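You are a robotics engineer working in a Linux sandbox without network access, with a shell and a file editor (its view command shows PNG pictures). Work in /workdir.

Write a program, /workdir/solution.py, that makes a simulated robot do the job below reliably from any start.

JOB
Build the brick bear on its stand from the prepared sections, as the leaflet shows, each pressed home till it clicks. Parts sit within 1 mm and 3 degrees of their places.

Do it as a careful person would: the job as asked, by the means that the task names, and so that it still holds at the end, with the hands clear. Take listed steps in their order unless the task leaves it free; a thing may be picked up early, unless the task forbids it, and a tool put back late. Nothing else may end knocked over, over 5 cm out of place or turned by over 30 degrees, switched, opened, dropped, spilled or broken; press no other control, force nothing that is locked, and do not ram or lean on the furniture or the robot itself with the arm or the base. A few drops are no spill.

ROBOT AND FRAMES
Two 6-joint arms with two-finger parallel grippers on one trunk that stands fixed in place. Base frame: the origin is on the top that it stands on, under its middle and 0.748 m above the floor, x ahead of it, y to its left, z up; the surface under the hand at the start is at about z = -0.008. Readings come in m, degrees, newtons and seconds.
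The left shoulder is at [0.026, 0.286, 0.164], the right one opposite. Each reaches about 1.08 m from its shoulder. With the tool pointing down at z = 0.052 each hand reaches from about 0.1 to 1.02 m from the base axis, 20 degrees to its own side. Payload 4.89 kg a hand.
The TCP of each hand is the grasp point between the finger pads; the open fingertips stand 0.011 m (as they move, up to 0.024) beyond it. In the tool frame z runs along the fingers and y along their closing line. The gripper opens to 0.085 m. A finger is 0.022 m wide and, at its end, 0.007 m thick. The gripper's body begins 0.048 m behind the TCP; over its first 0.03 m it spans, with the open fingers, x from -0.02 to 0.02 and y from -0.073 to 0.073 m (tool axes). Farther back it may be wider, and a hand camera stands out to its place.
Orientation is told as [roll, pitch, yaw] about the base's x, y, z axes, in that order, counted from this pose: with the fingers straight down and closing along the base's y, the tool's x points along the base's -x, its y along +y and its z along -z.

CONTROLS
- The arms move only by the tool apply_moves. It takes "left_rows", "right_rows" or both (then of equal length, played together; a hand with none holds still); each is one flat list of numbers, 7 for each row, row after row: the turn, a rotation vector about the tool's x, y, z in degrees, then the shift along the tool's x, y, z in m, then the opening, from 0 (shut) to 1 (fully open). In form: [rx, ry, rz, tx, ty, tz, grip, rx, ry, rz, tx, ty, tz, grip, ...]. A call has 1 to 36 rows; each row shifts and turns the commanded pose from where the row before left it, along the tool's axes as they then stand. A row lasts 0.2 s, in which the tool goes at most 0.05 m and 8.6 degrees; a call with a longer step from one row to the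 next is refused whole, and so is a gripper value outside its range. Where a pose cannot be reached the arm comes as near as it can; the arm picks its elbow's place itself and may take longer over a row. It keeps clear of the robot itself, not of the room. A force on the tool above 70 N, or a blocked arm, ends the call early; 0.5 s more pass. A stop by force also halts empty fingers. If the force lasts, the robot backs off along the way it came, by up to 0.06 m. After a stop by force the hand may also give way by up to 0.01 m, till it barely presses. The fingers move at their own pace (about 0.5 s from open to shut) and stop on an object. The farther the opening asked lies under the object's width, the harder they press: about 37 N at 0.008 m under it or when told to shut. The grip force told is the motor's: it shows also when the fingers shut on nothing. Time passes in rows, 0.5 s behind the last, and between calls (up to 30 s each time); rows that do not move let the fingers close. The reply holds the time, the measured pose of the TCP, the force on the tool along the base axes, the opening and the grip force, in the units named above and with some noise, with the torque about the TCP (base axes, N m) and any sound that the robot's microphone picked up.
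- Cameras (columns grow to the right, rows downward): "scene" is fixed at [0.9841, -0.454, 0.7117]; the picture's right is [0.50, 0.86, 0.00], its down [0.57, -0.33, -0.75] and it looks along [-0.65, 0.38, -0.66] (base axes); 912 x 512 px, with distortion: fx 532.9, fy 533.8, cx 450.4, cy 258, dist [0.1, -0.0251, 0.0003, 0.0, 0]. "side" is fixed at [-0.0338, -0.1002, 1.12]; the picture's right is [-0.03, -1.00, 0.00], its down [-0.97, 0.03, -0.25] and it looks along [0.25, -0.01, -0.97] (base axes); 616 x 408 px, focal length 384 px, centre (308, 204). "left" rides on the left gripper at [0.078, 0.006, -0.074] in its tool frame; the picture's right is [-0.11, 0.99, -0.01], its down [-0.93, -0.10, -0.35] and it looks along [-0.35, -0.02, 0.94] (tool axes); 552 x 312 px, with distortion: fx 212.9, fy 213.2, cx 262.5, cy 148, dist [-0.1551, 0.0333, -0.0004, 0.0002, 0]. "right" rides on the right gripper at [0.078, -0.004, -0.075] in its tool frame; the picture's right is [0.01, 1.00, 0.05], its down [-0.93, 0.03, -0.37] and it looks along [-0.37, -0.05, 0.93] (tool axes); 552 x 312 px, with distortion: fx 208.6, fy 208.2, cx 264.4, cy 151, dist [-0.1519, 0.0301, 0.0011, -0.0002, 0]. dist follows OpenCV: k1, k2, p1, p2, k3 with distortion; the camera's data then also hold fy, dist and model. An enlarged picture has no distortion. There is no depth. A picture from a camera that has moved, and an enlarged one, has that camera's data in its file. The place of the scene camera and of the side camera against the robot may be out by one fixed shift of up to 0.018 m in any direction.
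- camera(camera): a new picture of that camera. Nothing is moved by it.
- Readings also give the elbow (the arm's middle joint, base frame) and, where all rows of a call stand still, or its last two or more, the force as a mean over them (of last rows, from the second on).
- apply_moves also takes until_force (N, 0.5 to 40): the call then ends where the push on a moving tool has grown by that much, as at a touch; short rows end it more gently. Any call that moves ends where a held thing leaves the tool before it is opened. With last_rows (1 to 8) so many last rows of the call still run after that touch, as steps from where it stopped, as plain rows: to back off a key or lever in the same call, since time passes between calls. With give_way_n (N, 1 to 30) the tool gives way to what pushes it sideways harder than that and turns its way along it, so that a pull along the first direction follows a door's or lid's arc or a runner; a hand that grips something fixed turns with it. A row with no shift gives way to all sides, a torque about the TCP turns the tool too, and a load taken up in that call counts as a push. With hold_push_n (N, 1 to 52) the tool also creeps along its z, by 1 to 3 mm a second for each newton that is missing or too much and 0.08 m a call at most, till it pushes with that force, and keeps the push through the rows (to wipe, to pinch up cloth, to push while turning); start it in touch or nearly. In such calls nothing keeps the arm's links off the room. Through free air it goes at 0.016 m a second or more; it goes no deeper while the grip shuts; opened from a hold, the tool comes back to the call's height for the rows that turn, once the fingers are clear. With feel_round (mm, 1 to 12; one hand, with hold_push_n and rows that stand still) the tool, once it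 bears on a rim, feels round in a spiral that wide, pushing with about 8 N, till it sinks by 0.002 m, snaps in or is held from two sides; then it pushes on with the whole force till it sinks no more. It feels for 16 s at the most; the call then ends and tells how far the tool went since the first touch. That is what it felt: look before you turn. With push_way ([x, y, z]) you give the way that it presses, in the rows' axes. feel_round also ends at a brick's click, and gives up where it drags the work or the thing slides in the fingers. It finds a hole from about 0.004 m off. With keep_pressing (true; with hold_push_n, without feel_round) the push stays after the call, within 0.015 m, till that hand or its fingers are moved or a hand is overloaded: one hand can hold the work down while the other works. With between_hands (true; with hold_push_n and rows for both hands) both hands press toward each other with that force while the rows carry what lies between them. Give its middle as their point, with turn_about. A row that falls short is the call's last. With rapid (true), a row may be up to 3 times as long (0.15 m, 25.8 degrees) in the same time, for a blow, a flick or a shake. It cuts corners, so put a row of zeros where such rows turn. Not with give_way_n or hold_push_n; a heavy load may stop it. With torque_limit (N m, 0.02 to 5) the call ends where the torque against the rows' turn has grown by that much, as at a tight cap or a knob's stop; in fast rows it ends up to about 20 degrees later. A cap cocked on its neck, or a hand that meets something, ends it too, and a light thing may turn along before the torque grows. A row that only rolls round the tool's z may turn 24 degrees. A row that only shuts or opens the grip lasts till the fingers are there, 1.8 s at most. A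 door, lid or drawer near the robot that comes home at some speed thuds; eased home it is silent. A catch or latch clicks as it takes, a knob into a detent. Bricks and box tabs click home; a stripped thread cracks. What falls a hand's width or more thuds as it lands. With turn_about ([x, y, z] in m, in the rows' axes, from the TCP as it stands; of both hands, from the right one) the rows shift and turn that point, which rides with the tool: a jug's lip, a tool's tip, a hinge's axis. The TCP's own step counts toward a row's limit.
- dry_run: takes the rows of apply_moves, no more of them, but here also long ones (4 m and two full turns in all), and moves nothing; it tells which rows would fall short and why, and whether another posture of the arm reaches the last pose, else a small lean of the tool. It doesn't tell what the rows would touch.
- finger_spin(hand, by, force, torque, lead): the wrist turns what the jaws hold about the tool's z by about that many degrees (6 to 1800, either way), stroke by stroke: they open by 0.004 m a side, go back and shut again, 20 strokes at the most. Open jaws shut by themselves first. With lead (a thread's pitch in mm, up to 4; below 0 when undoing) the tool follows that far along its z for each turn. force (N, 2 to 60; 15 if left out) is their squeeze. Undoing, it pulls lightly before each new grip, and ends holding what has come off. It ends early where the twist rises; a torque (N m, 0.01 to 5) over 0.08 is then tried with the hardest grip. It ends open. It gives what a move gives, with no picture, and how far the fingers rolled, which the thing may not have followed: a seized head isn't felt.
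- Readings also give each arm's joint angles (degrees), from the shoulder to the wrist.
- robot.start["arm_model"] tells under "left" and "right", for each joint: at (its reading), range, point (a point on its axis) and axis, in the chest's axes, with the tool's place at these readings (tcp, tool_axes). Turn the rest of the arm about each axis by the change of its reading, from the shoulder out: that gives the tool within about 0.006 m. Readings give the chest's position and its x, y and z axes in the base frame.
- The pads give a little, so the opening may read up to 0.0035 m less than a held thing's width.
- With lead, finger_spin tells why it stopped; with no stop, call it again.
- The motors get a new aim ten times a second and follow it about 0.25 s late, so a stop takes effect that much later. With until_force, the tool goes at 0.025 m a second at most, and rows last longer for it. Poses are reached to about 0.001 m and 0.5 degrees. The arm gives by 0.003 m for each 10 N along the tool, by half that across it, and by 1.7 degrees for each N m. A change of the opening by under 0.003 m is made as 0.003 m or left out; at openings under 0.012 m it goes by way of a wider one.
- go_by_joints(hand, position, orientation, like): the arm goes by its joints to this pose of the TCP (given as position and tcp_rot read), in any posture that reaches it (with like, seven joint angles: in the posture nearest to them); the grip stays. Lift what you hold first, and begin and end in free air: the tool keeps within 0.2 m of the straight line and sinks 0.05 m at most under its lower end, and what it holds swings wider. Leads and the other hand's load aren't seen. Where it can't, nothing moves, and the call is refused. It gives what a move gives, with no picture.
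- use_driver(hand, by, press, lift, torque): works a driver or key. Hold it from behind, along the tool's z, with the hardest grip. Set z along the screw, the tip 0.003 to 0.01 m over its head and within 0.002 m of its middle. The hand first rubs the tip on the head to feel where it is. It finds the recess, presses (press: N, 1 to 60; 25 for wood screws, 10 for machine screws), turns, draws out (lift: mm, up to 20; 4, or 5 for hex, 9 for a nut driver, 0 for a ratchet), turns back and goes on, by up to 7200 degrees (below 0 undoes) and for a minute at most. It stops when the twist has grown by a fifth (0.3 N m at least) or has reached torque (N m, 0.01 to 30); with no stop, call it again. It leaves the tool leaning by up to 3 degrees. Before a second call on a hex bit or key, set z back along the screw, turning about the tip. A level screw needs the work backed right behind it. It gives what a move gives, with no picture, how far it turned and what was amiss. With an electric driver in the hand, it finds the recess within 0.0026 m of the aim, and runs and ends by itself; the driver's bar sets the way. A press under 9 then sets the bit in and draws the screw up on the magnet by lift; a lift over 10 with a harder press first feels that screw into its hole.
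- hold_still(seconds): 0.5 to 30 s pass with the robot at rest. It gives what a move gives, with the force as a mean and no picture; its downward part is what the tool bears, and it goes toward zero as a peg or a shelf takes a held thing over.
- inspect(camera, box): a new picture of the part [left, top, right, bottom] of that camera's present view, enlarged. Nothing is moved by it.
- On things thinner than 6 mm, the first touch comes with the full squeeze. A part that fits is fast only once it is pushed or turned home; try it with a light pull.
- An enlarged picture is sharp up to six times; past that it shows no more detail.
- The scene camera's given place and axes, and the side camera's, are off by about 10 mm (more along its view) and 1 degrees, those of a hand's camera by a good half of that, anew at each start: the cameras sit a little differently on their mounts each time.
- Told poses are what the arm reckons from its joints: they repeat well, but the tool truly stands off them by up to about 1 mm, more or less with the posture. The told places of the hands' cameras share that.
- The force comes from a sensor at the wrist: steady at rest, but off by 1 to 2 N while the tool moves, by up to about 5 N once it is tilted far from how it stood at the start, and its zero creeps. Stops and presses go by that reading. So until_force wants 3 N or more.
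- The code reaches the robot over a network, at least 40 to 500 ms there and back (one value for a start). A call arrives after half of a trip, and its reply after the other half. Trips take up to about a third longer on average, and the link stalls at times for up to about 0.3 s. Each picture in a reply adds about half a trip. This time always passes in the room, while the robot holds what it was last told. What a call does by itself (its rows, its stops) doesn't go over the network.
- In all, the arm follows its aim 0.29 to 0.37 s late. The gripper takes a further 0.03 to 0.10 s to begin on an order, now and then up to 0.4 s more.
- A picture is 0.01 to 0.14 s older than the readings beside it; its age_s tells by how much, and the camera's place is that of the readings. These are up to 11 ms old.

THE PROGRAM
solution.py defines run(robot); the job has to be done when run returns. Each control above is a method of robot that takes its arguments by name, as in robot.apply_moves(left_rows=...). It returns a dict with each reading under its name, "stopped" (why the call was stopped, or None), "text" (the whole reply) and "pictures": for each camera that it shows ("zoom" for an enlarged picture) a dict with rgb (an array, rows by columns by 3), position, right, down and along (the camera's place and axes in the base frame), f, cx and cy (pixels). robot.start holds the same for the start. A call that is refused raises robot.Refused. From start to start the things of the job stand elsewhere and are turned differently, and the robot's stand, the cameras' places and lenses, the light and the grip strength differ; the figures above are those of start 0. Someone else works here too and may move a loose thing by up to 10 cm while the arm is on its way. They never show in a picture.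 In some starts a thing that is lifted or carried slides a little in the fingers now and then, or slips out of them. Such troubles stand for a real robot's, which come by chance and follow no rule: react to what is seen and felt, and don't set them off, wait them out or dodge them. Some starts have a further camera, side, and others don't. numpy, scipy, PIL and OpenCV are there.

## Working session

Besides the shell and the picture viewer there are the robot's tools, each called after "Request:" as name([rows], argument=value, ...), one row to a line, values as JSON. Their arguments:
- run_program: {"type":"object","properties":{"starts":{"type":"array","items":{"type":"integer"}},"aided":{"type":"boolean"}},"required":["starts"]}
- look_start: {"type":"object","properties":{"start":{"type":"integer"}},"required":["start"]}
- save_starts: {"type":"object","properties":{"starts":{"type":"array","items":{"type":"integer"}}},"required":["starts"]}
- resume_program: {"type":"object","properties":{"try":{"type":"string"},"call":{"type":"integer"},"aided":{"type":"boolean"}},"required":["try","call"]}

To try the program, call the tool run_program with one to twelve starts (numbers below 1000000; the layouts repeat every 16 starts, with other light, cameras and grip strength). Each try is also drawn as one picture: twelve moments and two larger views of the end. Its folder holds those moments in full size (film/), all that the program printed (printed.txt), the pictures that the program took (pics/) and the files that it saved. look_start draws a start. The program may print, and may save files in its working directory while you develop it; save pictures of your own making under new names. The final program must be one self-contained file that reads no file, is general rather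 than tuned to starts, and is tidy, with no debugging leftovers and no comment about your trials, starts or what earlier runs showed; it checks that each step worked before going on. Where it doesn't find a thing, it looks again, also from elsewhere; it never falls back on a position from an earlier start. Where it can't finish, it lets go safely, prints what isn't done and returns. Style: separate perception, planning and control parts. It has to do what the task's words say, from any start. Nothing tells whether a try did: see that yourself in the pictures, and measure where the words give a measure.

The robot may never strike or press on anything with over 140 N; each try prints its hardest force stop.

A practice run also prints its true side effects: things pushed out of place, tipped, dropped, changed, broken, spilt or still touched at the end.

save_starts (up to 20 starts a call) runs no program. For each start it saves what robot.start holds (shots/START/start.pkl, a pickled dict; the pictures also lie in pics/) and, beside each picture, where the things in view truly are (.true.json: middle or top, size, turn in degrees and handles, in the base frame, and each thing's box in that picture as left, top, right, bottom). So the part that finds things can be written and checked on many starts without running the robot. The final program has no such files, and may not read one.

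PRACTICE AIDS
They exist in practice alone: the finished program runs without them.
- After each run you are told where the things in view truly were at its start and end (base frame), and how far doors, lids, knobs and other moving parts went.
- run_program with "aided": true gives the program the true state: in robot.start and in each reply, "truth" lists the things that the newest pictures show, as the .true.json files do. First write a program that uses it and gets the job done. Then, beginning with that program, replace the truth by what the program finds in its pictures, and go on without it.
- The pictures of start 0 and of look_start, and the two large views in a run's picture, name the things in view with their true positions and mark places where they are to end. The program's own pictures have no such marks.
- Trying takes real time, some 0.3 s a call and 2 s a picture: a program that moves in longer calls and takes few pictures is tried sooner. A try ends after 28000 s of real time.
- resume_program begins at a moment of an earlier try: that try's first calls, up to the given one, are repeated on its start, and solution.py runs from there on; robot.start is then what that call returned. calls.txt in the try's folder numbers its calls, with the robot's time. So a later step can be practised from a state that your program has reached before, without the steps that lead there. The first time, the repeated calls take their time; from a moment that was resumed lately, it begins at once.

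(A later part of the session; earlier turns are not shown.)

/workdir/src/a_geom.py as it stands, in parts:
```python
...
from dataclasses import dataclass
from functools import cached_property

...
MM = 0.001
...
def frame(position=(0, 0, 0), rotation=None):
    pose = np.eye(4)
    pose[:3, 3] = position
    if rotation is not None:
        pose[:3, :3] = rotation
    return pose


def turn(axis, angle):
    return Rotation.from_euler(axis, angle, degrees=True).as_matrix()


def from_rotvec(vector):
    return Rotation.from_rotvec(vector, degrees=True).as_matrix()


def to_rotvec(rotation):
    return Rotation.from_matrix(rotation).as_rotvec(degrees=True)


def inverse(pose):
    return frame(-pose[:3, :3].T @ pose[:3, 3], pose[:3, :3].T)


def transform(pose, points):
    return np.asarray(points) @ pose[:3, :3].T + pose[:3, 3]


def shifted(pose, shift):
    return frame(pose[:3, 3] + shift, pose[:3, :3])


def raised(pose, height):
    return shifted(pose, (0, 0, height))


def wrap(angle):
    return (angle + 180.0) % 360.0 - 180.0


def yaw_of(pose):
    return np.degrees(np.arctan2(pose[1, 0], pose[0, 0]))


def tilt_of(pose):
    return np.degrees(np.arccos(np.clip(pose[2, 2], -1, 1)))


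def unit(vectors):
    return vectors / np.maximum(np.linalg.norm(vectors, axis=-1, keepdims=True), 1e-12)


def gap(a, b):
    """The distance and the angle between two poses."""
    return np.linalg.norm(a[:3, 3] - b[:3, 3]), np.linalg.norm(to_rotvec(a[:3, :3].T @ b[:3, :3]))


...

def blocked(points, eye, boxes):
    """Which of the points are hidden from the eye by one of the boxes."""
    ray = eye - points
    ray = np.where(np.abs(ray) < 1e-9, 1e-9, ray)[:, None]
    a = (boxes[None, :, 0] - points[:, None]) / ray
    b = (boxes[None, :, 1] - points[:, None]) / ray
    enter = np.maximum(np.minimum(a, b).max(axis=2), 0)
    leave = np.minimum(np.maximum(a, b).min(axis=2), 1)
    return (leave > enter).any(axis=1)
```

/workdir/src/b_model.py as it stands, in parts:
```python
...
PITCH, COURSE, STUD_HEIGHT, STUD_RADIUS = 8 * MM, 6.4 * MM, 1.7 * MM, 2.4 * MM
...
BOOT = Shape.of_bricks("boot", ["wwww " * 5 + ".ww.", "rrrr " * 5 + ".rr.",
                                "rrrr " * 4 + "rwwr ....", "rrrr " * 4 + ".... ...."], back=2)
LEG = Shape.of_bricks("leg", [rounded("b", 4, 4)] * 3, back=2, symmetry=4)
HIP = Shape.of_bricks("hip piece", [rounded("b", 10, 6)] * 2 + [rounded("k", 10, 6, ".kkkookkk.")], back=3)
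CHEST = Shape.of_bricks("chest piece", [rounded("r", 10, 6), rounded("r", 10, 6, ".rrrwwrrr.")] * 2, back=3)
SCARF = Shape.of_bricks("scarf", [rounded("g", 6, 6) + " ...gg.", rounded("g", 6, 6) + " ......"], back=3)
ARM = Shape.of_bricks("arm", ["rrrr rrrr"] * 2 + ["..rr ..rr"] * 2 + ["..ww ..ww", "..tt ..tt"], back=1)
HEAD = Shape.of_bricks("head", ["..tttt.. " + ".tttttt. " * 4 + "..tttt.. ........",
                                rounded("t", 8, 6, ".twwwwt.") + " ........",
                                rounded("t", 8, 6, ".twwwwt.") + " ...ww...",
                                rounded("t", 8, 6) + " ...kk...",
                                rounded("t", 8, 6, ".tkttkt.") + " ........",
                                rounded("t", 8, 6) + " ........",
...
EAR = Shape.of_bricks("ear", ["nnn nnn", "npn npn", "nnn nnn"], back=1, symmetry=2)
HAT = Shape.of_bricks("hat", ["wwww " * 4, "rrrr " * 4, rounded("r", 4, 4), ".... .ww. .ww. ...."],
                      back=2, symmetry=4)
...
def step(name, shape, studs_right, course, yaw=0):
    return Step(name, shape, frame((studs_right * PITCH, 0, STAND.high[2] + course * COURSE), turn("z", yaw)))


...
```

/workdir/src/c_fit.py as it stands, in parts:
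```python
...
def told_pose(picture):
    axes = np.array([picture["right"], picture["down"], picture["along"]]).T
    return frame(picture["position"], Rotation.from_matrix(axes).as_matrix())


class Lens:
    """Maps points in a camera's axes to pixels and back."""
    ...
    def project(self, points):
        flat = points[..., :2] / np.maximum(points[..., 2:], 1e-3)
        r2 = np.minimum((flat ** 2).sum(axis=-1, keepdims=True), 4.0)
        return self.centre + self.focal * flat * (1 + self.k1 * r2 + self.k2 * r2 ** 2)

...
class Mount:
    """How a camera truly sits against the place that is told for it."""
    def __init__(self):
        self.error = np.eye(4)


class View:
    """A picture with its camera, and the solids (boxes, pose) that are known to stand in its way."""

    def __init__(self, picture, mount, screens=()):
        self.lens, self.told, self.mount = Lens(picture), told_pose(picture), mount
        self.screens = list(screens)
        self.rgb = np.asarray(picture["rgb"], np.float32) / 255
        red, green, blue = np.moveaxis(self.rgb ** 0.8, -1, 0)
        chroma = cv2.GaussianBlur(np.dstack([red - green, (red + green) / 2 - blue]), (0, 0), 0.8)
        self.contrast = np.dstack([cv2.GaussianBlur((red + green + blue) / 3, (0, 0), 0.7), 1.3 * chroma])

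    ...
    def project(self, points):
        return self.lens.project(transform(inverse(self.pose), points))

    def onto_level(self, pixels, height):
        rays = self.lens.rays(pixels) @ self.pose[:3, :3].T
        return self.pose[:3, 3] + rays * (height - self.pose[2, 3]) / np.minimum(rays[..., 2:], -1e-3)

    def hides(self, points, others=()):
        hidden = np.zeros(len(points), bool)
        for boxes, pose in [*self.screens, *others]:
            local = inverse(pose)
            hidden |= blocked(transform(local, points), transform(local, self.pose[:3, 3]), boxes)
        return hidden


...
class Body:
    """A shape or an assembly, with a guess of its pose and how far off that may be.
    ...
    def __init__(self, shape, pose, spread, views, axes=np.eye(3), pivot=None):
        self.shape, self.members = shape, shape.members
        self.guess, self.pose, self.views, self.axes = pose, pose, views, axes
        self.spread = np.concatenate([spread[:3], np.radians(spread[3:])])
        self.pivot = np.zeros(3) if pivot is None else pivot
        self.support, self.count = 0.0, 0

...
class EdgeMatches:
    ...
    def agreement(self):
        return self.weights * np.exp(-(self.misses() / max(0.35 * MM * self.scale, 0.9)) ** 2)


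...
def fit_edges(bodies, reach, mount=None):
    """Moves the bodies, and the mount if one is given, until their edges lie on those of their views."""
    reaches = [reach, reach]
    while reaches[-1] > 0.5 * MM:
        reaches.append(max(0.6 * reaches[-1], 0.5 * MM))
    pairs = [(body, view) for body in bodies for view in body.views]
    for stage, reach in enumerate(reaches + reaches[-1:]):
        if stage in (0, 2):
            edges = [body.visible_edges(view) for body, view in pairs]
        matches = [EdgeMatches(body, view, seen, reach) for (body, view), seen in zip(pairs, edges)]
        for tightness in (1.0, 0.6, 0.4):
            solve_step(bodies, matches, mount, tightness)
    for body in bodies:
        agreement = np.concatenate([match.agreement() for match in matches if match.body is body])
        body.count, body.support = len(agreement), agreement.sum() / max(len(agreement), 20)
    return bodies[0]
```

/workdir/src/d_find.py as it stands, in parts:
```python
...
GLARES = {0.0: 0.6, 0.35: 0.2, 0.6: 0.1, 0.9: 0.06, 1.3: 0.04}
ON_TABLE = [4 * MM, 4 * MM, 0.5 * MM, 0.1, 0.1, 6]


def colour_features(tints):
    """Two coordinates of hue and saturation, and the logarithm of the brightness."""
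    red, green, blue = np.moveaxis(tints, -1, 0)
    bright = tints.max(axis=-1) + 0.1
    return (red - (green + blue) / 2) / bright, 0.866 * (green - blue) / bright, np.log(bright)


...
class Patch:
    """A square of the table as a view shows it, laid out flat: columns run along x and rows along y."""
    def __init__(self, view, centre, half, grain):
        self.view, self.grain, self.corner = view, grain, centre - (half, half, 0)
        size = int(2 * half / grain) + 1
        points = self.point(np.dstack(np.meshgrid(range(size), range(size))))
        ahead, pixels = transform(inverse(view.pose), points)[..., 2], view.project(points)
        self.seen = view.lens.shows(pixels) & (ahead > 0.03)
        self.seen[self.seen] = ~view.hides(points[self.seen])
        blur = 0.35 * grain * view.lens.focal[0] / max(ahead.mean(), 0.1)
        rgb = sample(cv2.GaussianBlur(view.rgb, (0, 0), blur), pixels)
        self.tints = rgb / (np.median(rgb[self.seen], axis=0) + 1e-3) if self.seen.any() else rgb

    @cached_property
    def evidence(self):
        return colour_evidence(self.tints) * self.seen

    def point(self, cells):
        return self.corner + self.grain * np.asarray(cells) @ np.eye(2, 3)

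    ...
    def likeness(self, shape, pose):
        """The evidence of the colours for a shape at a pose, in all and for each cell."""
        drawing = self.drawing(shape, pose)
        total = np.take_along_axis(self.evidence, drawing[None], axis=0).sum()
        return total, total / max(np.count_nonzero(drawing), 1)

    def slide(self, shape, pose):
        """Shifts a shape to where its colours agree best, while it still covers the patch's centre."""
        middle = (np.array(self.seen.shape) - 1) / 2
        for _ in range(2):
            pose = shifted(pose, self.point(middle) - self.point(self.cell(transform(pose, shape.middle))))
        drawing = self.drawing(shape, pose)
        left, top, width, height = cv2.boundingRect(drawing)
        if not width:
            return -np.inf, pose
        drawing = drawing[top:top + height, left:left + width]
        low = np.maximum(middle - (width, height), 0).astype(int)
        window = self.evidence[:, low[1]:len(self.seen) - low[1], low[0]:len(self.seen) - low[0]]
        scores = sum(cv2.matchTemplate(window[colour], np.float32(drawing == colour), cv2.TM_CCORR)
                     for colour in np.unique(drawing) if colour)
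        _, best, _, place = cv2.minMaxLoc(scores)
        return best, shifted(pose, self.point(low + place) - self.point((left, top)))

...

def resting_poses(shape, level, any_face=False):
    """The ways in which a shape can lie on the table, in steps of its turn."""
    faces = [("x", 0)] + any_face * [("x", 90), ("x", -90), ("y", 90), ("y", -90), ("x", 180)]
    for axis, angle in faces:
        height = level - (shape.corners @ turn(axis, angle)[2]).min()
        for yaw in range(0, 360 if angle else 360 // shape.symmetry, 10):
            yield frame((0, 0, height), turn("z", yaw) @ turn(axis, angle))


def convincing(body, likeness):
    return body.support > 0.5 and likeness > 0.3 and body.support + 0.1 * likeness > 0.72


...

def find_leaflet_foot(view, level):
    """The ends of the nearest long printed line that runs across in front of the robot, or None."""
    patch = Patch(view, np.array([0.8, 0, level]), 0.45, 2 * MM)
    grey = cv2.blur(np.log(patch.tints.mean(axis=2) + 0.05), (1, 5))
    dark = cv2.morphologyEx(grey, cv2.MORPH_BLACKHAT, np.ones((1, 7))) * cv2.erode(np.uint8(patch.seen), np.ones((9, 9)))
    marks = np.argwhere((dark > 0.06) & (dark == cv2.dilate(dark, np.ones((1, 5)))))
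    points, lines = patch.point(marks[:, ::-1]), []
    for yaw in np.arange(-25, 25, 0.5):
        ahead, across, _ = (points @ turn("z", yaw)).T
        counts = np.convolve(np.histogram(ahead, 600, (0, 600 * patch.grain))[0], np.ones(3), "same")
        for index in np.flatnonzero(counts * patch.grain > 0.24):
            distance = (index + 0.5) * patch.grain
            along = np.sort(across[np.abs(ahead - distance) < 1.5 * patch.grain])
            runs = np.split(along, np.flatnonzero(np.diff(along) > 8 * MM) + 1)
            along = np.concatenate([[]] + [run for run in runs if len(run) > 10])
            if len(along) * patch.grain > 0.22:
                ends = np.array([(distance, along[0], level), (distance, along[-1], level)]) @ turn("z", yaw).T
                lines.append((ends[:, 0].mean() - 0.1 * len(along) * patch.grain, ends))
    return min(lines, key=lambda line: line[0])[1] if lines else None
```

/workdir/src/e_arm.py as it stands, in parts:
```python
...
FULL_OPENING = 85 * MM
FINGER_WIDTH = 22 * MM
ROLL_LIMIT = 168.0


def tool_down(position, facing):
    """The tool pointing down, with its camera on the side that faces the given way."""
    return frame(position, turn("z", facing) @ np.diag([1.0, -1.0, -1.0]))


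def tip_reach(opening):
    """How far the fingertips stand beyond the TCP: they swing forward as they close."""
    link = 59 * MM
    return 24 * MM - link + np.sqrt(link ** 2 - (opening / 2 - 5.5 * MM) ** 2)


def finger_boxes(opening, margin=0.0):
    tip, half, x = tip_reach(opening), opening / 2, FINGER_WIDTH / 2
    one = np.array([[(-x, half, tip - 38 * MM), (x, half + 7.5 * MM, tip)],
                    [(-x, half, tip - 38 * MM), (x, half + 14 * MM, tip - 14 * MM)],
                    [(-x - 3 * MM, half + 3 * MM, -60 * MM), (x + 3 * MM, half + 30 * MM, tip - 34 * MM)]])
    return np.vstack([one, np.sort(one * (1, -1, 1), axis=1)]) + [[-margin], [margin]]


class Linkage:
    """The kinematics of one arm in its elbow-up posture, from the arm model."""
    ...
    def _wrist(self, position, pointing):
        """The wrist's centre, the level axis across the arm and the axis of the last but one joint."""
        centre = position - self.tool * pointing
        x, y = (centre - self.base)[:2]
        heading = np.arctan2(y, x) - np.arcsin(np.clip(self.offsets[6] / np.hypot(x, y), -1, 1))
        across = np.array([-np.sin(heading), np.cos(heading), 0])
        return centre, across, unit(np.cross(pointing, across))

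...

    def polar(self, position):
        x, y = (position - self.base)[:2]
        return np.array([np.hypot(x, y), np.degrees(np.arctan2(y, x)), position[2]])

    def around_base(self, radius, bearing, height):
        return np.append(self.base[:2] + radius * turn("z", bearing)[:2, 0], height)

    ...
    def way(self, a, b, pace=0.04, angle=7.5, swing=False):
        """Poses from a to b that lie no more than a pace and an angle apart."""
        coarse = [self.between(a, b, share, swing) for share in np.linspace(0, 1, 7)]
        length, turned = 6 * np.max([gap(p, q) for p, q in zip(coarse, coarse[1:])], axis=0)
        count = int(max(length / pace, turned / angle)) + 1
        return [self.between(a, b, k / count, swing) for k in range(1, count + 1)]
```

```bash
cd /workdir && python3 - <<'E'
s=open('src/d_find.py').read()
a=s.index('    def slide(self'); b=s.index('def resting_poses')
s=s[:a]+'''    def centred(self, shape, pose):
        """The pose, shifted level until the shape's middle shows at the patch's centre."""
        eye, middle = self.view.pose[:3, 3], transform(pose, shape.middle)
        return shifted(pose, eye + (self.centre - eye) * (middle[2] - eye[2]) / (self.centre[2] - eye[2]) - middle)

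    def slide(self, shape, pose):
        """Shifts a shape to where its colours agree best, while it still covers the patch's centre."""
        drawing = self.drawing(shape, pose)
        left, top, width, height = cv2.boundingRect(drawing)
        if not width:
            return 0.0, pose
        drawing = np.pad(drawing[top:top + height, left:left + width], 3)
        size = np.array(drawing.shape[::-1])
        low = len(self.seen) // 2 - size + 1
        crop = np.column_stack([np.eye(2), -low])
        scores = sum(cv2.matchTemplate(cv2.warpAffine(self.evidence[colour], crop, (2 * size - 1).tolist()),
                                       np.float32(drawing == colour), cv2.TM_CCORR)
                     for colour in np.unique(drawing)[1:])
        _, best, _, place = cv2.minMaxLoc(scores, cv2.dilate(drawing[::-1, ::-1], np.ones((7, 7))))
        shift = self.point(low + place + 3) - self.point((left, top))
        depths = self.view.pose[2, 3] - np.array([transform(pose, shape.middle)[2], self.centre[2]])
        return best, shifted(pose, shift * depths[0] / depths[1])


'''+s[b:]
s=s.replace("self.view, self.grain, self.corner = view, grain, centre - (half, half, 0)","self.view, self.grain, self.centre, self.corner = view, grain, centre, centre - (half, half, 0)")
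s=s.replace("""        self.tints = rgb / (np.median(rgb[self.seen], axis=0) + 1e-3) if self.seen.any() else rgb
""","""        grey = self.seen & (rgb.min(axis=2) > 0.7 * rgb.max(axis=2)) & (rgb.max(axis=2) > 0.15)
        nearest = np.argsort(np.abs(np.linalg.norm(points[grey] - centre, axis=1) - min(half, 0.2)))
        table = rgb[grey][nearest[:len(nearest) // 2]]
        self.tints = rgb / np.median(table, axis=0) if len(table) else rgb
""")
a=s.index('def convincing'); b=s.index('def find_leaflet_foot')
s=s[:a]+'''def patch_for(view, spot, shapes):
    return Patch(view, spot, max(np.linalg.norm(shape.high - shape.low) for shape in shapes) / 2 + 0.05, 1.5 * MM)


def identify(view, spot, shapes, any_face=False):
    """Which of the shapes shows at a spot of the table, as a fitted body, or None."""
    patch, rated = patch_for(view, spot, shapes), []
    for shape in shapes:
        guesses = sorted((patch.slide(shape, patch.centred(shape, pose))
                          for pose in resting_poses(shape, spot[2], any_face)), key=lambda guess: -guess[0])
        tried = []
        for score, pose in guesses:
            if len(tried) == 3 + 5 * any_face or score <= 0.75 * guesses[0][0]:
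                break
            if all(gap(other, pose)[1] > 14 for other in tried):
                tried.append(patch.slide(shape, pose)[1])
        for pose in tried:
            if patch.likeness(shape, pose)[1] > 0.2:
                body = fit_edges([Body(shape, pose, ON_TABLE if view.mount.gauged else UNGAUGED, [view])], 4 * MM)
                total, body.likeness = patch.likeness(shape, body.pose)
                if body.support > 0.5 and body.likeness > 0.3 and body.support + 0.1 * body.likeness > 0.72:
                    rated.append((total * body.support ** 2, body))
    return max(rated, key=lambda pair: pair[0])[1] if rated else None


def facing_right_way(shape, pose, views):
    """The pose or its half turn, whichever agrees better with the colours in the views."""
    patches = [patch_for(view, view.onto_level(view.project(transform(pose, shape.middle)), pose[2, 3]), [shape])
               for view in views]
    return max((pose, turned(pose, 180)), key=lambda way: sum(patch.likeness(shape, way)[0] for patch in patches))


def strange_spots(view, level, solids):
    """Spots of the table, the largest first, where the view shows colour that no known solid explains."""
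    patch = Patch(view, np.append(WORK_AREA.mean(axis=0), level), np.ptp(WORK_AREA, axis=0).max() / 2, 2.5 * MM)
    a, b, bright = colour_features(cv2.GaussianBlur(patch.tints, (0, 0), 1.0))
    mask = (np.hypot(a, b) > 0.12) & (bright > -1.2) & patch.seen
    mask[mask] = ~view.hides(patch.point(np.argwhere(mask)[:, ::-1]), solids)
    count, labels, stats, _ = cv2.connectedComponentsWithStats(np.uint8(mask))
    depth, areas = cv2.distanceTransform(np.uint8(mask), cv2.DIST_L2, 3), stats[:, 4] * patch.grain ** 2
    spots = []
    for label in sorted(range(1, count), key=lambda label: -areas[label]):
        if (9 * MM) ** 2 < areas[label] < 0.2 ** 2:
            _, thickness, _, cell = cv2.minMaxLoc(depth, np.uint8(labels == label))
            spot = patch.point(cell)
            if thickness > 1.2 and (WORK_AREA[0] < spot[:2]).all() and (spot[:2] < WORK_AREA[1]).all():
                spots.append(spot)
    return spots


'''+s[b:]
s=s.replace("ON_TABLE = [4 * MM, 4 * MM, 0.5 * MM, 0.1, 0.1, 6]\n","""WORK_AREA = np.array([(-0.08, -0.58), (0.7, 0.58)])
ON_TABLE = [4 * MM, 4 * MM, 0.5 * MM, 0.1, 0.1, 6]
UNGAUGED = [10 * MM, 10 * MM, 10 * MM, 0.7, 0.7, 6]
""")
s=s.replace("""    dark = cv2.morphologyEx(grey, cv2.MORPH_BLACKHAT, np.ones((1, 7))) * cv2.erode(np.uint8(patch.seen), np.ones((9, 9)))
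""","""    dark = cv2.morphologyEx(grey, cv2.MORPH_BLACKHAT, np.ones((1, 7)))
    dark *= cv2.erode(np.uint8(patch.seen), np.ones((9, 9)))
""")
open('src/d_find.py','w').write(s)

s=open('src/c_fit.py').read()
s=s.replace("        self.error = np.eye(4)\n","        self.error, self.gauged = np.eye(4), False\n")
s=s.replace("self.support, self.count = 0.0, 0","self.support, self.likeness = 0.0, 0.0")
s=s.replace("body.count, body.support = len(agreement), agreement.sum() / max(len(agreement), 20)","body.support = agreement.sum() / max(len(agreement), 20)")
s+='''

def gauge_mount(mount, sightings, level):
    """Finds a camera's mount from sightings of one upright thing at several rolls of the wrist."""
    rows = np.vstack([np.hstack([np.eye(3, 2), -body.views[0].pose[:3, :3]]) for body in sightings])
    answer = np.linalg.lstsq(rows, np.concatenate([body.pose[:3, 3] - (0, 0, level) for body in sightings]))[0]
    before, mount.error = mount.error, mount.error @ frame(answer[2:])
    pose = frame((*answer[:2], level), turn("z", yaw_of(sightings[-1].pose)))
    body = Body(sightings[0].shape, pose, [5 * MM, 5 * MM, 0.1 * MM, 0.1, 0.1, 3],
                [body.views[0] for body in sightings])
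    for reach in (5 * MM, 2 * MM):
        fit_edges([body], reach, mount)
    if body.support < 0.82 * np.mean([body.support for body in sightings]):
        mount.error = before
        return None
    mount.gauged = True
    return body


def fit_in_hand(view, shape, held):
    """Where a shape sits in the fingers, in the tool's axes, given where it sat last."""
    def fit(x, z, tilt, spread):
        guess = view.tool @ frame((x * MM, 0, z * MM), turn("y", tilt)) @ held
        return fit_edges([Body(shape, guess, spread, [view], axes=view.tool[:3, :3])], 2 * MM)

    firm = fit(0, 0, 0, [0.7 * MM, 0.5 * MM, 0.3 * MM, 0.1, 0.2, 0.1])
    slid = max((fit(*start, [2 * MM, 0.5 * MM, 2 * MM, 0.3, 4, 0.3])
                for start in itertools.product((0, -3, 3), (0, 3, 6), (0, -9, 9))), key=lambda body: body.support)
    distance, angle = gap(firm.pose, slid.pose)
    has_slid = (distance > 1.2 * MM or angle > 2.5) and slid.support > firm.support + 0.12
    return inverse(view.tool) @ (slid if has_slid else firm).pose
'''
open('src/c_fit.py','w').write(s)

s=open('src/a_geom.py').read()
s=s.replace('''def wrap(''','''def at_height(pose, height):
    return raised(pose, height - pose[2, 3])


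def turned(pose, angle, axis="z"):
    """The pose, turned about one of its own axes."""
    return pose @ frame(rotation=turn(axis, angle))


def wrap(''')
s=s.replace('''def blocked(''','''def box_surfaces(boxes, pace):
    """Points all over the faces of the boxes, no more than a pace apart."""
    points = []
    for box in boxes:
        lines = [np.linspace(low, high, int((high - low) / pace) + 2) for low, high in np.transpose(box)]
        grid = np.array(list(itertools.product(*lines)))
        points.append(grid[(np.isclose(grid, box[0]) | np.isclose(grid, box[1])).any(axis=1)])
    return np.vstack(points)


def grown(boxes, margin):
    return np.asarray(boxes) + [[-margin], [margin]]


def box_distance(points, low, high):
    return np.linalg.norm(np.maximum(np.maximum(low - points, points - high), 0), axis=-1)


def blocked(''')
s=s.replace("import cached_property","import cached_property, lru_cache")
open('src/a_geom.py','w').write(s)

s=open('src/e_arm.py').read()
s=s.replace("def finger_boxes(opening, margin=0.0):","def finger_boxes(opening):").replace(" + [[-margin], [margin]]\n",'''


@lru_cache(maxsize=64)
def hand_points(opening):
    """Points on the fingers, the gripper's body and the cameras on both its sides, in the tool's axes."""
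    body = np.array([[(-20, -73, -78), (20, 73, -48)], [(-40, -45, -140), (40, 45, -78)],
                     [(-102, -28, -110), (102, 28, -62)]]) * MM
    return np.vstack([box_surfaces(finger_boxes(opening), 11 * MM), box_surfaces(body, 20 * MM)])
''')
s=s.replace('''    def polar(self''','''    def joints(self, pose):
        """The line through the arm's links from its base to the gripper, or None if the pose is out of reach."""
        centre, across, axis = self._wrist(pose[:3, 3], pose[:3, 2])
        wrist = centre - self.knuckle * axis - self.offsets[5] * across
        span = np.linalg.norm(wrist - self.base)
        if not 0.15 < span < 0.985 * (self.upper + self.fore) or abs(self.roll(pose)) > ROLL_LIMIT + 1:
            return None
        rise = np.degrees(np.arccos((self.upper ** 2 + span ** 2 - self.fore ** 2) / (2 * self.upper * span)))
        elbow = self.base + self.upper * from_rotvec(-rise * across) @ unit(wrist - self.base)
        flat = np.repeat([self.base, elbow, wrist], 2, axis=0)
        return np.vstack([flat + np.outer(self.offsets[[0, 1, 1, 4, 4, 5]], across), centre,
                          pose[:3, 3] - 0.14 * pose[:3, 2]])

    def balls(self, pose):
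        """Centres and radii of balls that hold the arm's links, or None if the pose is out of reach."""
        joints = self.joints(pose)
        if joints is None:
            return None
        return np.vstack([np.column_stack([np.linspace(a, b, 9), np.full(9, radius)])
                          for a, b, radius in zip(joints, joints[1:], LINK_RADII)])

    def polar(self''')
s=s.replace("ROLL_LIMIT = 168.0\n","ROLL_LIMIT = 168.0\nLINK_RADII = (0.08, 0.06, 0.07, 0.05, 0.06, 0.06, 0.05)\n")
s=s.replace("length, turned = 6","length, sweep = 6").replace("turned / angle","sweep / angle")
open('src/e_arm.py','w').write(s)
E
cat > src/f_plan.py <<'E'


# ======================================================================================
# Planning: what stands where, grasps and routes
# ======================================================================================

HOVER = 0.06
STEEPEST_TILT = 38.0

# Grasps from above: the turn of the closing line from the shape's y, the middle, the fingertips' height, the width.
SEAT_GRASPS = {BOOT: (0, 0, -8, 3, 48), LEG: (0, 0, 0, 3.5, 32), HIP: (0, 0, 0, 3, 48), CHEST: (0, 0, 0, 3, 48),
               SCARF: (90, 0, 0, 3.2, 48), ARM: (0, -2.5, 0, 3.2, 16), HEAD: (0, 0, 0, 28.8, 48),
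               EAR: (0, -3, 0, 3.5, 16), HAT: (0, 0, 0, 3, 32)}
CROSS_GRASPS = {BOOT: (90, 0, -2, 5, 32), SCARF: (0, 4, -4, 2.5, 56), ARM: (90, 0, 0, 3, 32),
                HEAD: (90, 0, 0, 20, 64), EAR: (90, 0, 0, 4, 24)}
# Where shut fingers press on the sections that overhang their studs; the others are pressed on their middle.
OVERHANGS = {ARM: (-13 * MM, 0, 2 * COURSE), EAR: (-5 * MM, 0, 3 * COURSE)}


@dataclass(eq=False)
class Thing:
    """A shape at a pose, and the view that showed it there."""
    shape: object
    pose: np.ndarray
    view: View = None

    @property
    def upright(self):
        return tilt_of(self.pose) < 20

    @property
    def corners(self):
        return transform(self.pose, self.shape.corners)

    @property
    def middle(self):
        return transform(self.pose, self.shape.middle)

    def like_poses(self):
        return [turned(self.pose, angle) for angle in range(0, 360, 360 // self.shape.symmetry)]


class Leaflet:
    """The sheet that leans back from its foot line, with its prop, as a flight of boxes."""

    def __init__(self, width):
        half, heights = width / 2 + 0.02, np.linspace(0, 0.66 * width, 13)
        self.boxes = np.array([[(0.3 * low - 0.008, -half, 0), (0.5 * width, half, high + 0.01)]
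                               for low, high in zip(heights, heights[1:])])


class Scene:
    """What is known of the table and of the things on it."""

    def __init__(self):
        self.level, self.parts, self.bear, self.leaflet = 0.0, [], None, None

    def things(self):
        return [thing for thing in (*self.parts, self.bear, self.leaflet) if thing]

    def solids(self, margin=0.0, without=()):
        return [(grown(thing.shape.boxes, margin), thing.pose) for thing in self.things() if thing not in without]

    def loose(self, shape):
        return [part for part in self.parts if part.shape is shape]

    def standing(self, view, pose):
        """An upright pose, moved along the line of sight until it stands on the table."""
        eye = view.pose[:3, 3]
        sight = pose[:3, 3] - eye
        return frame(eye + sight * (self.level - eye[2]) / sight[2], turn("z", yaw_of(pose)))

    def note(self, body):
        view = body.views[0]
        thing = Thing(body.shape, body.pose if view.mount.gauged else self.standing(view, body.pose), view)
        if isinstance(body.shape, Assembly):
            self.bear = thing
        else:
            self.parts = [part for part in self.parts if np.linalg.norm(part.middle - thing.middle)
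                          > (0.04 if part.shape is thing.shape else 0.015)] + [thing]

    def note_leaflet(self, view, ends):
        x, y, _ = ends[1] - ends[0]
        pose = frame(ends.mean(axis=0), turn("z", np.degrees(np.arctan2(-x, y))))
        self.leaflet = Thing(Leaflet(np.hypot(x, y)), pose, view)

    def regauge(self, mount):
        """Corrects what a camera showed before its mount was known."""
        for thing in self.things():
            if thing.view and thing.view.mount is mount:
                thing.pose = self.standing(thing.view, thing.view.pose @ inverse(thing.view.told) @ thing.pose)

    def touches(self, balls, margin, without=()):
        for boxes, pose in self.solids(without=without):
            points, reach = transform(inverse(pose), balls[:, :3]), balls[:, 3] + margin
            near = box_distance(points, boxes.min(axis=(0, 1)), boxes.max(axis=(0, 1))) <= reach
            if (box_distance(points[near, None], boxes[:, 0], boxes[:, 1]) <= reach[near, None]).any():
                return True
        return (balls[:, 2] - balls[:, 3]).min() < self.level + 0.5 * MM

    def free_spots(self):
        """Spots of the table between the two arms, the roomiest first."""
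        spots = np.array(list(itertools.product(np.arange(0.2, 0.5, 0.02), np.arange(-0.26, 0.27, 0.02), [self.level])))
        room = np.full(len(spots), 1.0)
        for thing in self.things():
            boxes = thing.shape.boxes
            distance = box_distance(transform(inverse(thing.pose), spots), boxes.min(axis=(0, 1)), boxes.max(axis=(0, 1)))
            room = np.minimum(room, distance / (0.07 if thing in self.parts else 0.11))
        order = np.argsort(np.linalg.norm(spots[:, :2] - spots[:, :2].mean(axis=0), axis=1) - room)
        return spots[order[room[order] > 0.5]]


@dataclass(eq=False)
class Grasp:
    """The tool's pose in the axes of the shape that it takes, and the width between the pads."""
    tool: np.ndarray
    width: float


def grasps_from_above(angle, x, y, tips, width):
    position = np.array([x, y, tips]) * MM + (0, 0, tip_reach(width * MM))
    return [Grasp(tool_down(position, angle + flip), width * MM) for flip in (0, 180)]


def righting_grasps(part):
    """Slanted grasps on a part that lies on another face, from which the hand can tip it toward upright."""
    grasps, lowest = [], part.corners[:, 2].min()
    for axis, side, lean in itertools.product(range(2), (-1, 1), (-1, 1)):
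        closing, width = side * part.pose[:3, axis], (part.shape.high - part.shape.low)[axis]
        if abs(closing[2]) < 0.3 and width < FULL_OPENING - 4 * MM:
            tool = turned(tool_down(part.middle, np.degrees(np.arctan2(closing[0], -closing[1]))),
                          lean * STEEPEST_TILT, "y") @ frame((0, 0, 8 * MM - tip_reach(width)))
            tool = raised(tool, max(lowest + 3 * MM - transform(tool, hand_points(width))[:, 2].min(), 0))
            if tool[:3, 2] @ part.pose[:3, 2] < 0 or tilt_of(part.pose) > 150:
                grasps.append(Grasp(inverse(part.pose) @ tool, width))
    return grasps


def moving_grasps(part):
    if not part.upright:
        return righting_grasps(part)
    return [grasp for table in (SEAT_GRASPS, CROSS_GRASPS) if part.shape in table
            for grasp in grasps_from_above(*table[part.shape])]


class Planner:
    """Finds ways for one hand that keep clear of the scene; the robot's dry run has the last word on reach."""

    def __init__(self, hand, scene):
        self.hand, self.linkage, self.scene = hand, hand.linkage, scene

    def clear(self, poses, margin, opening=None, without=()):
        hand = self.hand
        points = hand_points(round(max(hand.opening, hand.width) if opening is None else opening, 3))
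        if hand.load:
            points = np.vstack([points, transform(hand.load.pose, hand.load.shape.points[::3])])
        links = [self.linkage.balls(pose) for pose in poses]
        if any(balls is None for balls in links):
            return False
        balls = np.vstack(links + [transform(pose, points) @ np.eye(3, 4) for pose in poses])
        return not self.scene.touches(balls, margin, without)

    def route(self, goal, then=()):
        """Poses up, across and down to a goal from which the further poses are in reach too, or None."""
        start, way = self.hand.aim, self.linkage.way
        if any(self.linkage.joints(pose) is None for pose in (goal, *then)) or not self.clear([goal], 2 * MM):
            return None
        lowest, refusals = max(start[2, 3], goal[2, 3]), 0
        for height, swing in itertools.product(lowest + np.array([0, 0.04, 0.1, 0.17, 0.25, -0.07, -0.15]), (0, 1)):
            up, over = at_height(start, height), at_height(goal, height)
            if (self.clear(way(up, over, 0.02, swing=swing), 8 * MM)
                    and self.clear(way(start, up, 0.02) + way(over, goal, 0.02), 2 * MM)):
                poses = way(start, up) + way(up, over, swing=swing) + way(over, goal)
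                if self.hand.reaches(poses, list(then)):
                    return poses
                refusals += 1
                if refusals == 2:
                    break
        return None

    def viewpoint(self, point, height, rolls):
        """A route to a pose from which the camera sees a point, at the first of the rolls that will do."""
        for back, extra, roll in itertools.product((0, -0.06, 0.04), (0, 0.04, 0.1), rolls):
            pose = self.linkage.pose(np.append(point[:2], height + extra), wrap(roll)) @ frame((back, 0, 0))
            if route := self.route(pose):
                return route
        return None

    def opening_for(self, part, tool, width):
        """How far the fingers can be open on their way down to a grasp, or None if they have no room."""
        way = [raised(tool, height) for height in np.linspace(0, HOVER, 5)]
        openings = [min(width + slack, FULL_OPENING) for slack in (14 * MM, 7 * MM)]
        return next((opening for opening in openings if self.clear(way, 1.5 * MM, opening, [part])), None)

    def pick(self, parts, grasps):
        """A part, a grasp on it, the tool's pose there and a route to above it, or None."""
        options = [(part, grasp, pose @ grasp.tool) for part in parts for grasp in grasps
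                   for pose in (part.like_poses() if part.upright else [part.pose])]
        options.sort(key=lambda option: self.linkage.strain(option[2]))
        for part, grasp, tool in options:
            if self.opening_for(part, tool, grasp.width) and (route := self.route(raised(tool, HOVER), [tool])):
                return part, grasp, tool, route
        return None

    def seat_poses(self, step, held):
        """The tool's poses to look at a section's seat, above the bear's top, and with the section home."""
        bear = self.scene.bear
        home = bear.pose @ step.place @ inverse(held)
        above = raised(home, bear.shape.high[2] - step.place[2, 3] + 0.02)
        return above @ frame((-0.05, 0, 0)), above, home

    def seat_grasps(self, step):
        """The grasps with which this hand could seat a section."""
        grasps = []
        for grasp in grasps_from_above(*SEAT_GRASPS[step.shape]):
            look, above, home = self.seat_poses(step, inverse(grasp.tool))
            if (self.clear([above, home], 3 * MM, grasp.width + 8 * MM, [self.scene.bear, *self.scene.loose(step.shape)])
                    and abs(self.linkage.roll(home)) < ROLL_LIMIT - 8 and self.route(look, [raised(above, 0.02), home])):
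                grasps.append(grasp)
        return grasps

    def put_down(self, avoid):
        """The tool's pose to stand its load on a free spot, as upright as can be, and a route to above it."""
        load, roll = self.hand.load, self.linkage.roll(self.hand.aim)
        lean = np.clip(np.degrees(np.arctan2(load.pose[0, 2], -load.pose[2, 2])), -STEEPEST_TILT, STEEPEST_TILT)
        spots = [spot for spot in self.scene.free_spots()
                 if all(np.linalg.norm((spot - other)[:2]) > 0.06 for other in avoid)]
        for spot, change in itertools.product(spots[:30], (0, 45, -45, 90, -90)):
            tool = turned(self.linkage.pose(spot, wrap(roll + change)), lean, "y")
            part = Thing(load.shape, tool @ load.pose)
            tool = shifted(tool, spot - (*part.middle[:2], part.corners[:, 2].min()))
            way = [raised(tool, height) for height in np.linspace(4 * MM, HOVER, 5)]
            if self.clear(way, 6 * MM, min(self.hand.width + 14 * MM, FULL_OPENING)):
                if route := self.route(way[-1], way[:1]):
                    return tool, route
        return None
E
python3 - <<'E'
s=open('/workdir/src/e_arm.py').read()
s=s.replace('''    def around_base(''','''    def stretch(self, position):
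        """How far a place lies from the middle of the arm's range."""
        return abs(self.polar(position)[0] - 0.64 * (self.upper + self.fore))

    def strain(self, pose):
        return self.stretch(pose[:3, 3]) + 0.0002 * abs(self.roll(pose))

    def around_base(''')
open('/workdir/src/e_arm.py','w').write(s)
E
cat > src/g_hand.py <<'E'


# ======================================================================================
# Control: one hand
# ======================================================================================

MAX_ROWS = 36
STIFFNESS = 2.8 / MM


class Setback(Exception):
    """A step did not go as planned; it may be tried again."""


def zoom_box(lens, camera, points, margin):
    """The part of a camera's picture that holds the points with a margin round them."""
    seen = transform(inverse(camera), points)
    pixels, border = lens.project(seen), margin * lens.focal[0] / max(seen[:, 2].mean(), 0.05)
    low, high = pixels.min(axis=0) - border, pixels.max(axis=0) + border
    half = lens.size / 2 * np.clip(((high - low) / lens.size).max(), 1 / 6, 0.98)
    middle = np.clip((low + high) / 2, half + 0.01, lens.size - half - 0.01)
    return [float(value) for value in (*(middle - half), *(middle + half))]


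class FixedCamera:
    def __init__(self, robot, name):
        self.robot, self.name, self.mount = robot, name, Mount()
        self.first = View(robot.start["pictures"][name], self.mount)

    def look(self, points=None, margin=8 * MM):
        if points is None:
            return View(self.robot.camera(camera=self.name)["pictures"][self.name], self.mount)
        box = zoom_box(self.first.lens, self.first.pose, points, margin)
        return View(self.robot.inspect(camera=self.name, box=box)["pictures"]["zoom"], self.mount)


class Hand:
    """An arm with its gripper and camera. The load's pose is kept in the tool's axes."""

    def __init__(self, robot, side, scene):
        self.robot, self.side, self.reading = robot, side, robot.start
        self.linkage, self.mount = Linkage(robot.start, side), Mount()
        self.plan = Planner(self, scene)
        self.aim, self.opening, self.load = self.pose, FULL_OPENING, None
        self.clicks, self.parked = 0, False
        picture = robot.start["pictures"][side]
        self.lens, self.bracket = Lens(picture), inverse(self.pose) @ told_pose(picture)

    @property
    def pose(self):
        rotation = turn("xyz", self.reading[self.side + "_tcp_rot"]) @ np.diag([-1.0, 1.0, -1.0])
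        return frame(self.reading[self.side + "_position"], rotation)

    @property
    def width(self):
        return self.reading[self.side + "_gripper_width"]

    @property
    def force(self):
        return np.array(self.reading.get(self.side + "_mean force", self.reading[self.side + "_ft_force"]))

    def rows(self, poses):
        rows = []
        for before, after in zip([self.aim] + poses, poses):
            change = inverse(before) @ after
            rows += [*to_rotvec(change[:3, :3]), *change[:3, 3], np.clip(self.opening / FULL_OPENING, 0, 1)]
        return {self.side + "_rows": [float(value) for value in rows]}

    def reaches(self, route, then):
        stride = len(route) // (MAX_ROWS - len(then)) + 1
        try:
            reply = self.robot.dry_run(**self.rows(route[::-stride][::-1] + then))
        except self.robot.Refused:
            return False
        return "every row is in reach" in reply["text"]

    def send(self, poses, **options):
        """Plays one call, counts the joints that are heard to close or open, and tells why it stopped early."""
        self.reading = self.robot.apply_moves(**self.rows(poses), **options)
        heard = self.reading.get("heard") or ""
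        self.clicks += heard.count("click") - heard.count("pop")
        self.aim, self.parked = self.pose if self.reading["stopped"] else poses[-1], False
        return self.reading["stopped"]

    def follow(self, poses, rest=3):
        """Goes through free air, comes to rest, and draws the aim toward where the tool truly is."""
        poses = poses + poses[-1:] * rest
        for first in range(0, len(poses), MAX_ROWS):
            if stopped := self.send(poses[first:first + MAX_ROWS]):
                raise Setback(f"the {self.side} arm was stopped: {stopped}")
        distance, angle = gap(self.aim, self.pose)
        share = 1.0 if distance > 1.3 * MM or angle > 0.7 else 0.25
        miss = inverse(self.aim) @ self.pose
        self.aim = self.aim @ frame(share * miss[:3, 3], from_rotvec(share * to_rotvec(miss[:3, :3])))
        if distance > 0.015 or angle > 5:
            raise Setback(f"the {self.side} arm fell short")

    def move(self, pose, pace=0.04, rest=2):
        self.follow(self.linkage.way(self.aim, pose, pace), rest)

    def feel_to(self, pose, pace, force):
        """Goes toward a pose and tells whether something was touched on the way."""
        poses = self.linkage.way(self.aim, pose, pace) + [pose]
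        return any(self.send(poses[first:first + MAX_ROWS], until_force=force)
                   for first in range(0, len(poses), MAX_ROWS))

    def set_opening(self, opening):
        self.opening = min(opening, FULL_OPENING)
        self.send([self.aim] * 3)

    def release(self):
        self.set_opening(self.width + 8 * MM)
        self.load = None

    def look(self, points=None, margin=8 * MM):
        """The camera's whole view, or an enlarged one that holds the points."""
        if points is None:
            picture = self.robot.camera(camera=self.side)["pictures"][self.side]
        else:
            box = zoom_box(self.lens, self.pose @ self.bracket @ self.mount.error, points, margin)
            picture = self.robot.inspect(camera=self.side, box=box)["pictures"]["zoom"]
        tool = told_pose(picture) @ inverse(self.bracket)
        screens = [(grown(finger_boxes(self.width), 0.5 * MM if self.mount.gauged else 6 * MM), tool)]
        if self.load:
            screens.append((grown(self.load.shape.boxes, 1.5 * MM), tool @ self.load.pose))
        return View(picture, self.mount, screens, tool)

    def check_load(self):
        """Looks how the load sits in the fingers now."""
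        load, self.load = self.load, None
        view = self.look(transform(self.pose, load.corners), 6 * MM)
        self.load = Thing(load.shape, fit_in_hand(view, load.shape, load.pose))


class Touch:
    """Works a hand down toward a target pose in small steps, by the force at its wrist."""

    def __init__(self, hand, target, clicks):
        self.hand, self.target, self.clicks, self.zero = hand, target, clicks, np.zeros(3)

    @property
    def offset(self):
        return self.hand.pose[:3, 3] - self.target[:3, 3]

    @property
    def force(self):
        return self.hand.force - self.zero

    @property
    def clicked(self):
        return self.hand.clicks > self.clicks

    def go(self, aim):
        if stopped := self.hand.send([aim] * 4):
            raise Setback(f"the {self.hand.side} arm was stopped: {stopped}")

    def hover(self, pose):
        """Goes to a pose just above the work, takes out the arm's miss and zeroes the force."""
        hand = self.hand
        hand.move(pose, 0.01)
        miss = to_rotvec(pose[:3, :3] @ hand.pose[:3, :3].T)
        self.go(frame(hand.aim[:3, 3] + pose[:3, 3] - hand.pose[:3, 3], from_rotvec(miss / 2) @ hand.aim[:3, :3]))
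        self.go(hand.aim)
        self.zero = hand.force

    def push(self, depth):
        """One step down, giving way to what pushes sideways."""
        self.go(shifted(self.hand.aim, np.append(0.7 * self.force[:2] / STIFFNESS, -depth)))

    def bear(self):
        while self.force[2] < 2.0:
            if self.offset[2] < -5 * MM or self.hand.pose[2, 3] - self.hand.aim[2, 3] > 8 * MM:
                raise Setback("nothing was felt under the hand")
            self.push(2 * MM if 5 * MM < self.offset[2] < 16 * MM else MM)

    def press(self, enough):
        """Presses until the force is enough for how far the tool has sunk, and eases off again."""
        start, top = self.hand.aim, self.offset[2]
        for _ in range(14):
            if self.force[2] > enough(top - self.offset[2]):
                break
            self.push(2 * MM)
        self.go(raised(start, self.offset[2] - top))

    def find_studs(self, strength, free_axes):
        """Slides the load to and fro under a light push until the studs hold it and it sinks onto them."""
        self.bear()
        level, centres = self.offset[2], []
        heading = np.degrees(np.arctan2(-self.offset[1], -self.offset[0]))
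        promising = True
        for slide in range(24):
            if promising and level < 4.5 * MM:
                if slide:
                    self.push(0)
                    strength = min(strength + 1.5, 30)
                self.press(lambda sunk: 0 if self.clicked or sunk > 1.4 * MM
                           else strength if slide or sunk > 0.25 * MM else 7.5)
                if self.clicked or level - self.offset[2] > 0.9 * MM:
                    return True
            aim = self.hand.aim
            centres.append(aim[:3, 3] - self.offset + self.force / STIFFNESS)
            spot = np.mean(centres, axis=0) + (1.2 + 0.03 * slide) * MM * turn("z", heading + 137 * slide)[:, 0]
            self.go(frame((*spot[:2], aim[2, 3]), aim[:3, :3]))
            held = np.linalg.norm(free_axes @ self.force) > 0.6 * self.force[2] + 0.5
            self.bear()
            if self.offset[2] < level - 3 * MM:
                level, held = self.offset[2], True
            promising = held or self.clicked or self.offset[2] < level - 0.35 * MM
        return False
E
python3 - <<'E'
s=open('/workdir/src/c_fit.py').read()
s=s.replace("def __init__(self, picture, mount, screens=()):","def __init__(self, picture, mount, screens=(), tool=None):").replace("self.screens = list(screens)","self.screens, self.tool = list(screens), tool")
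open('/workdir/src/c_fit.py','w').write(s)
E
```

```text
(no output)
```

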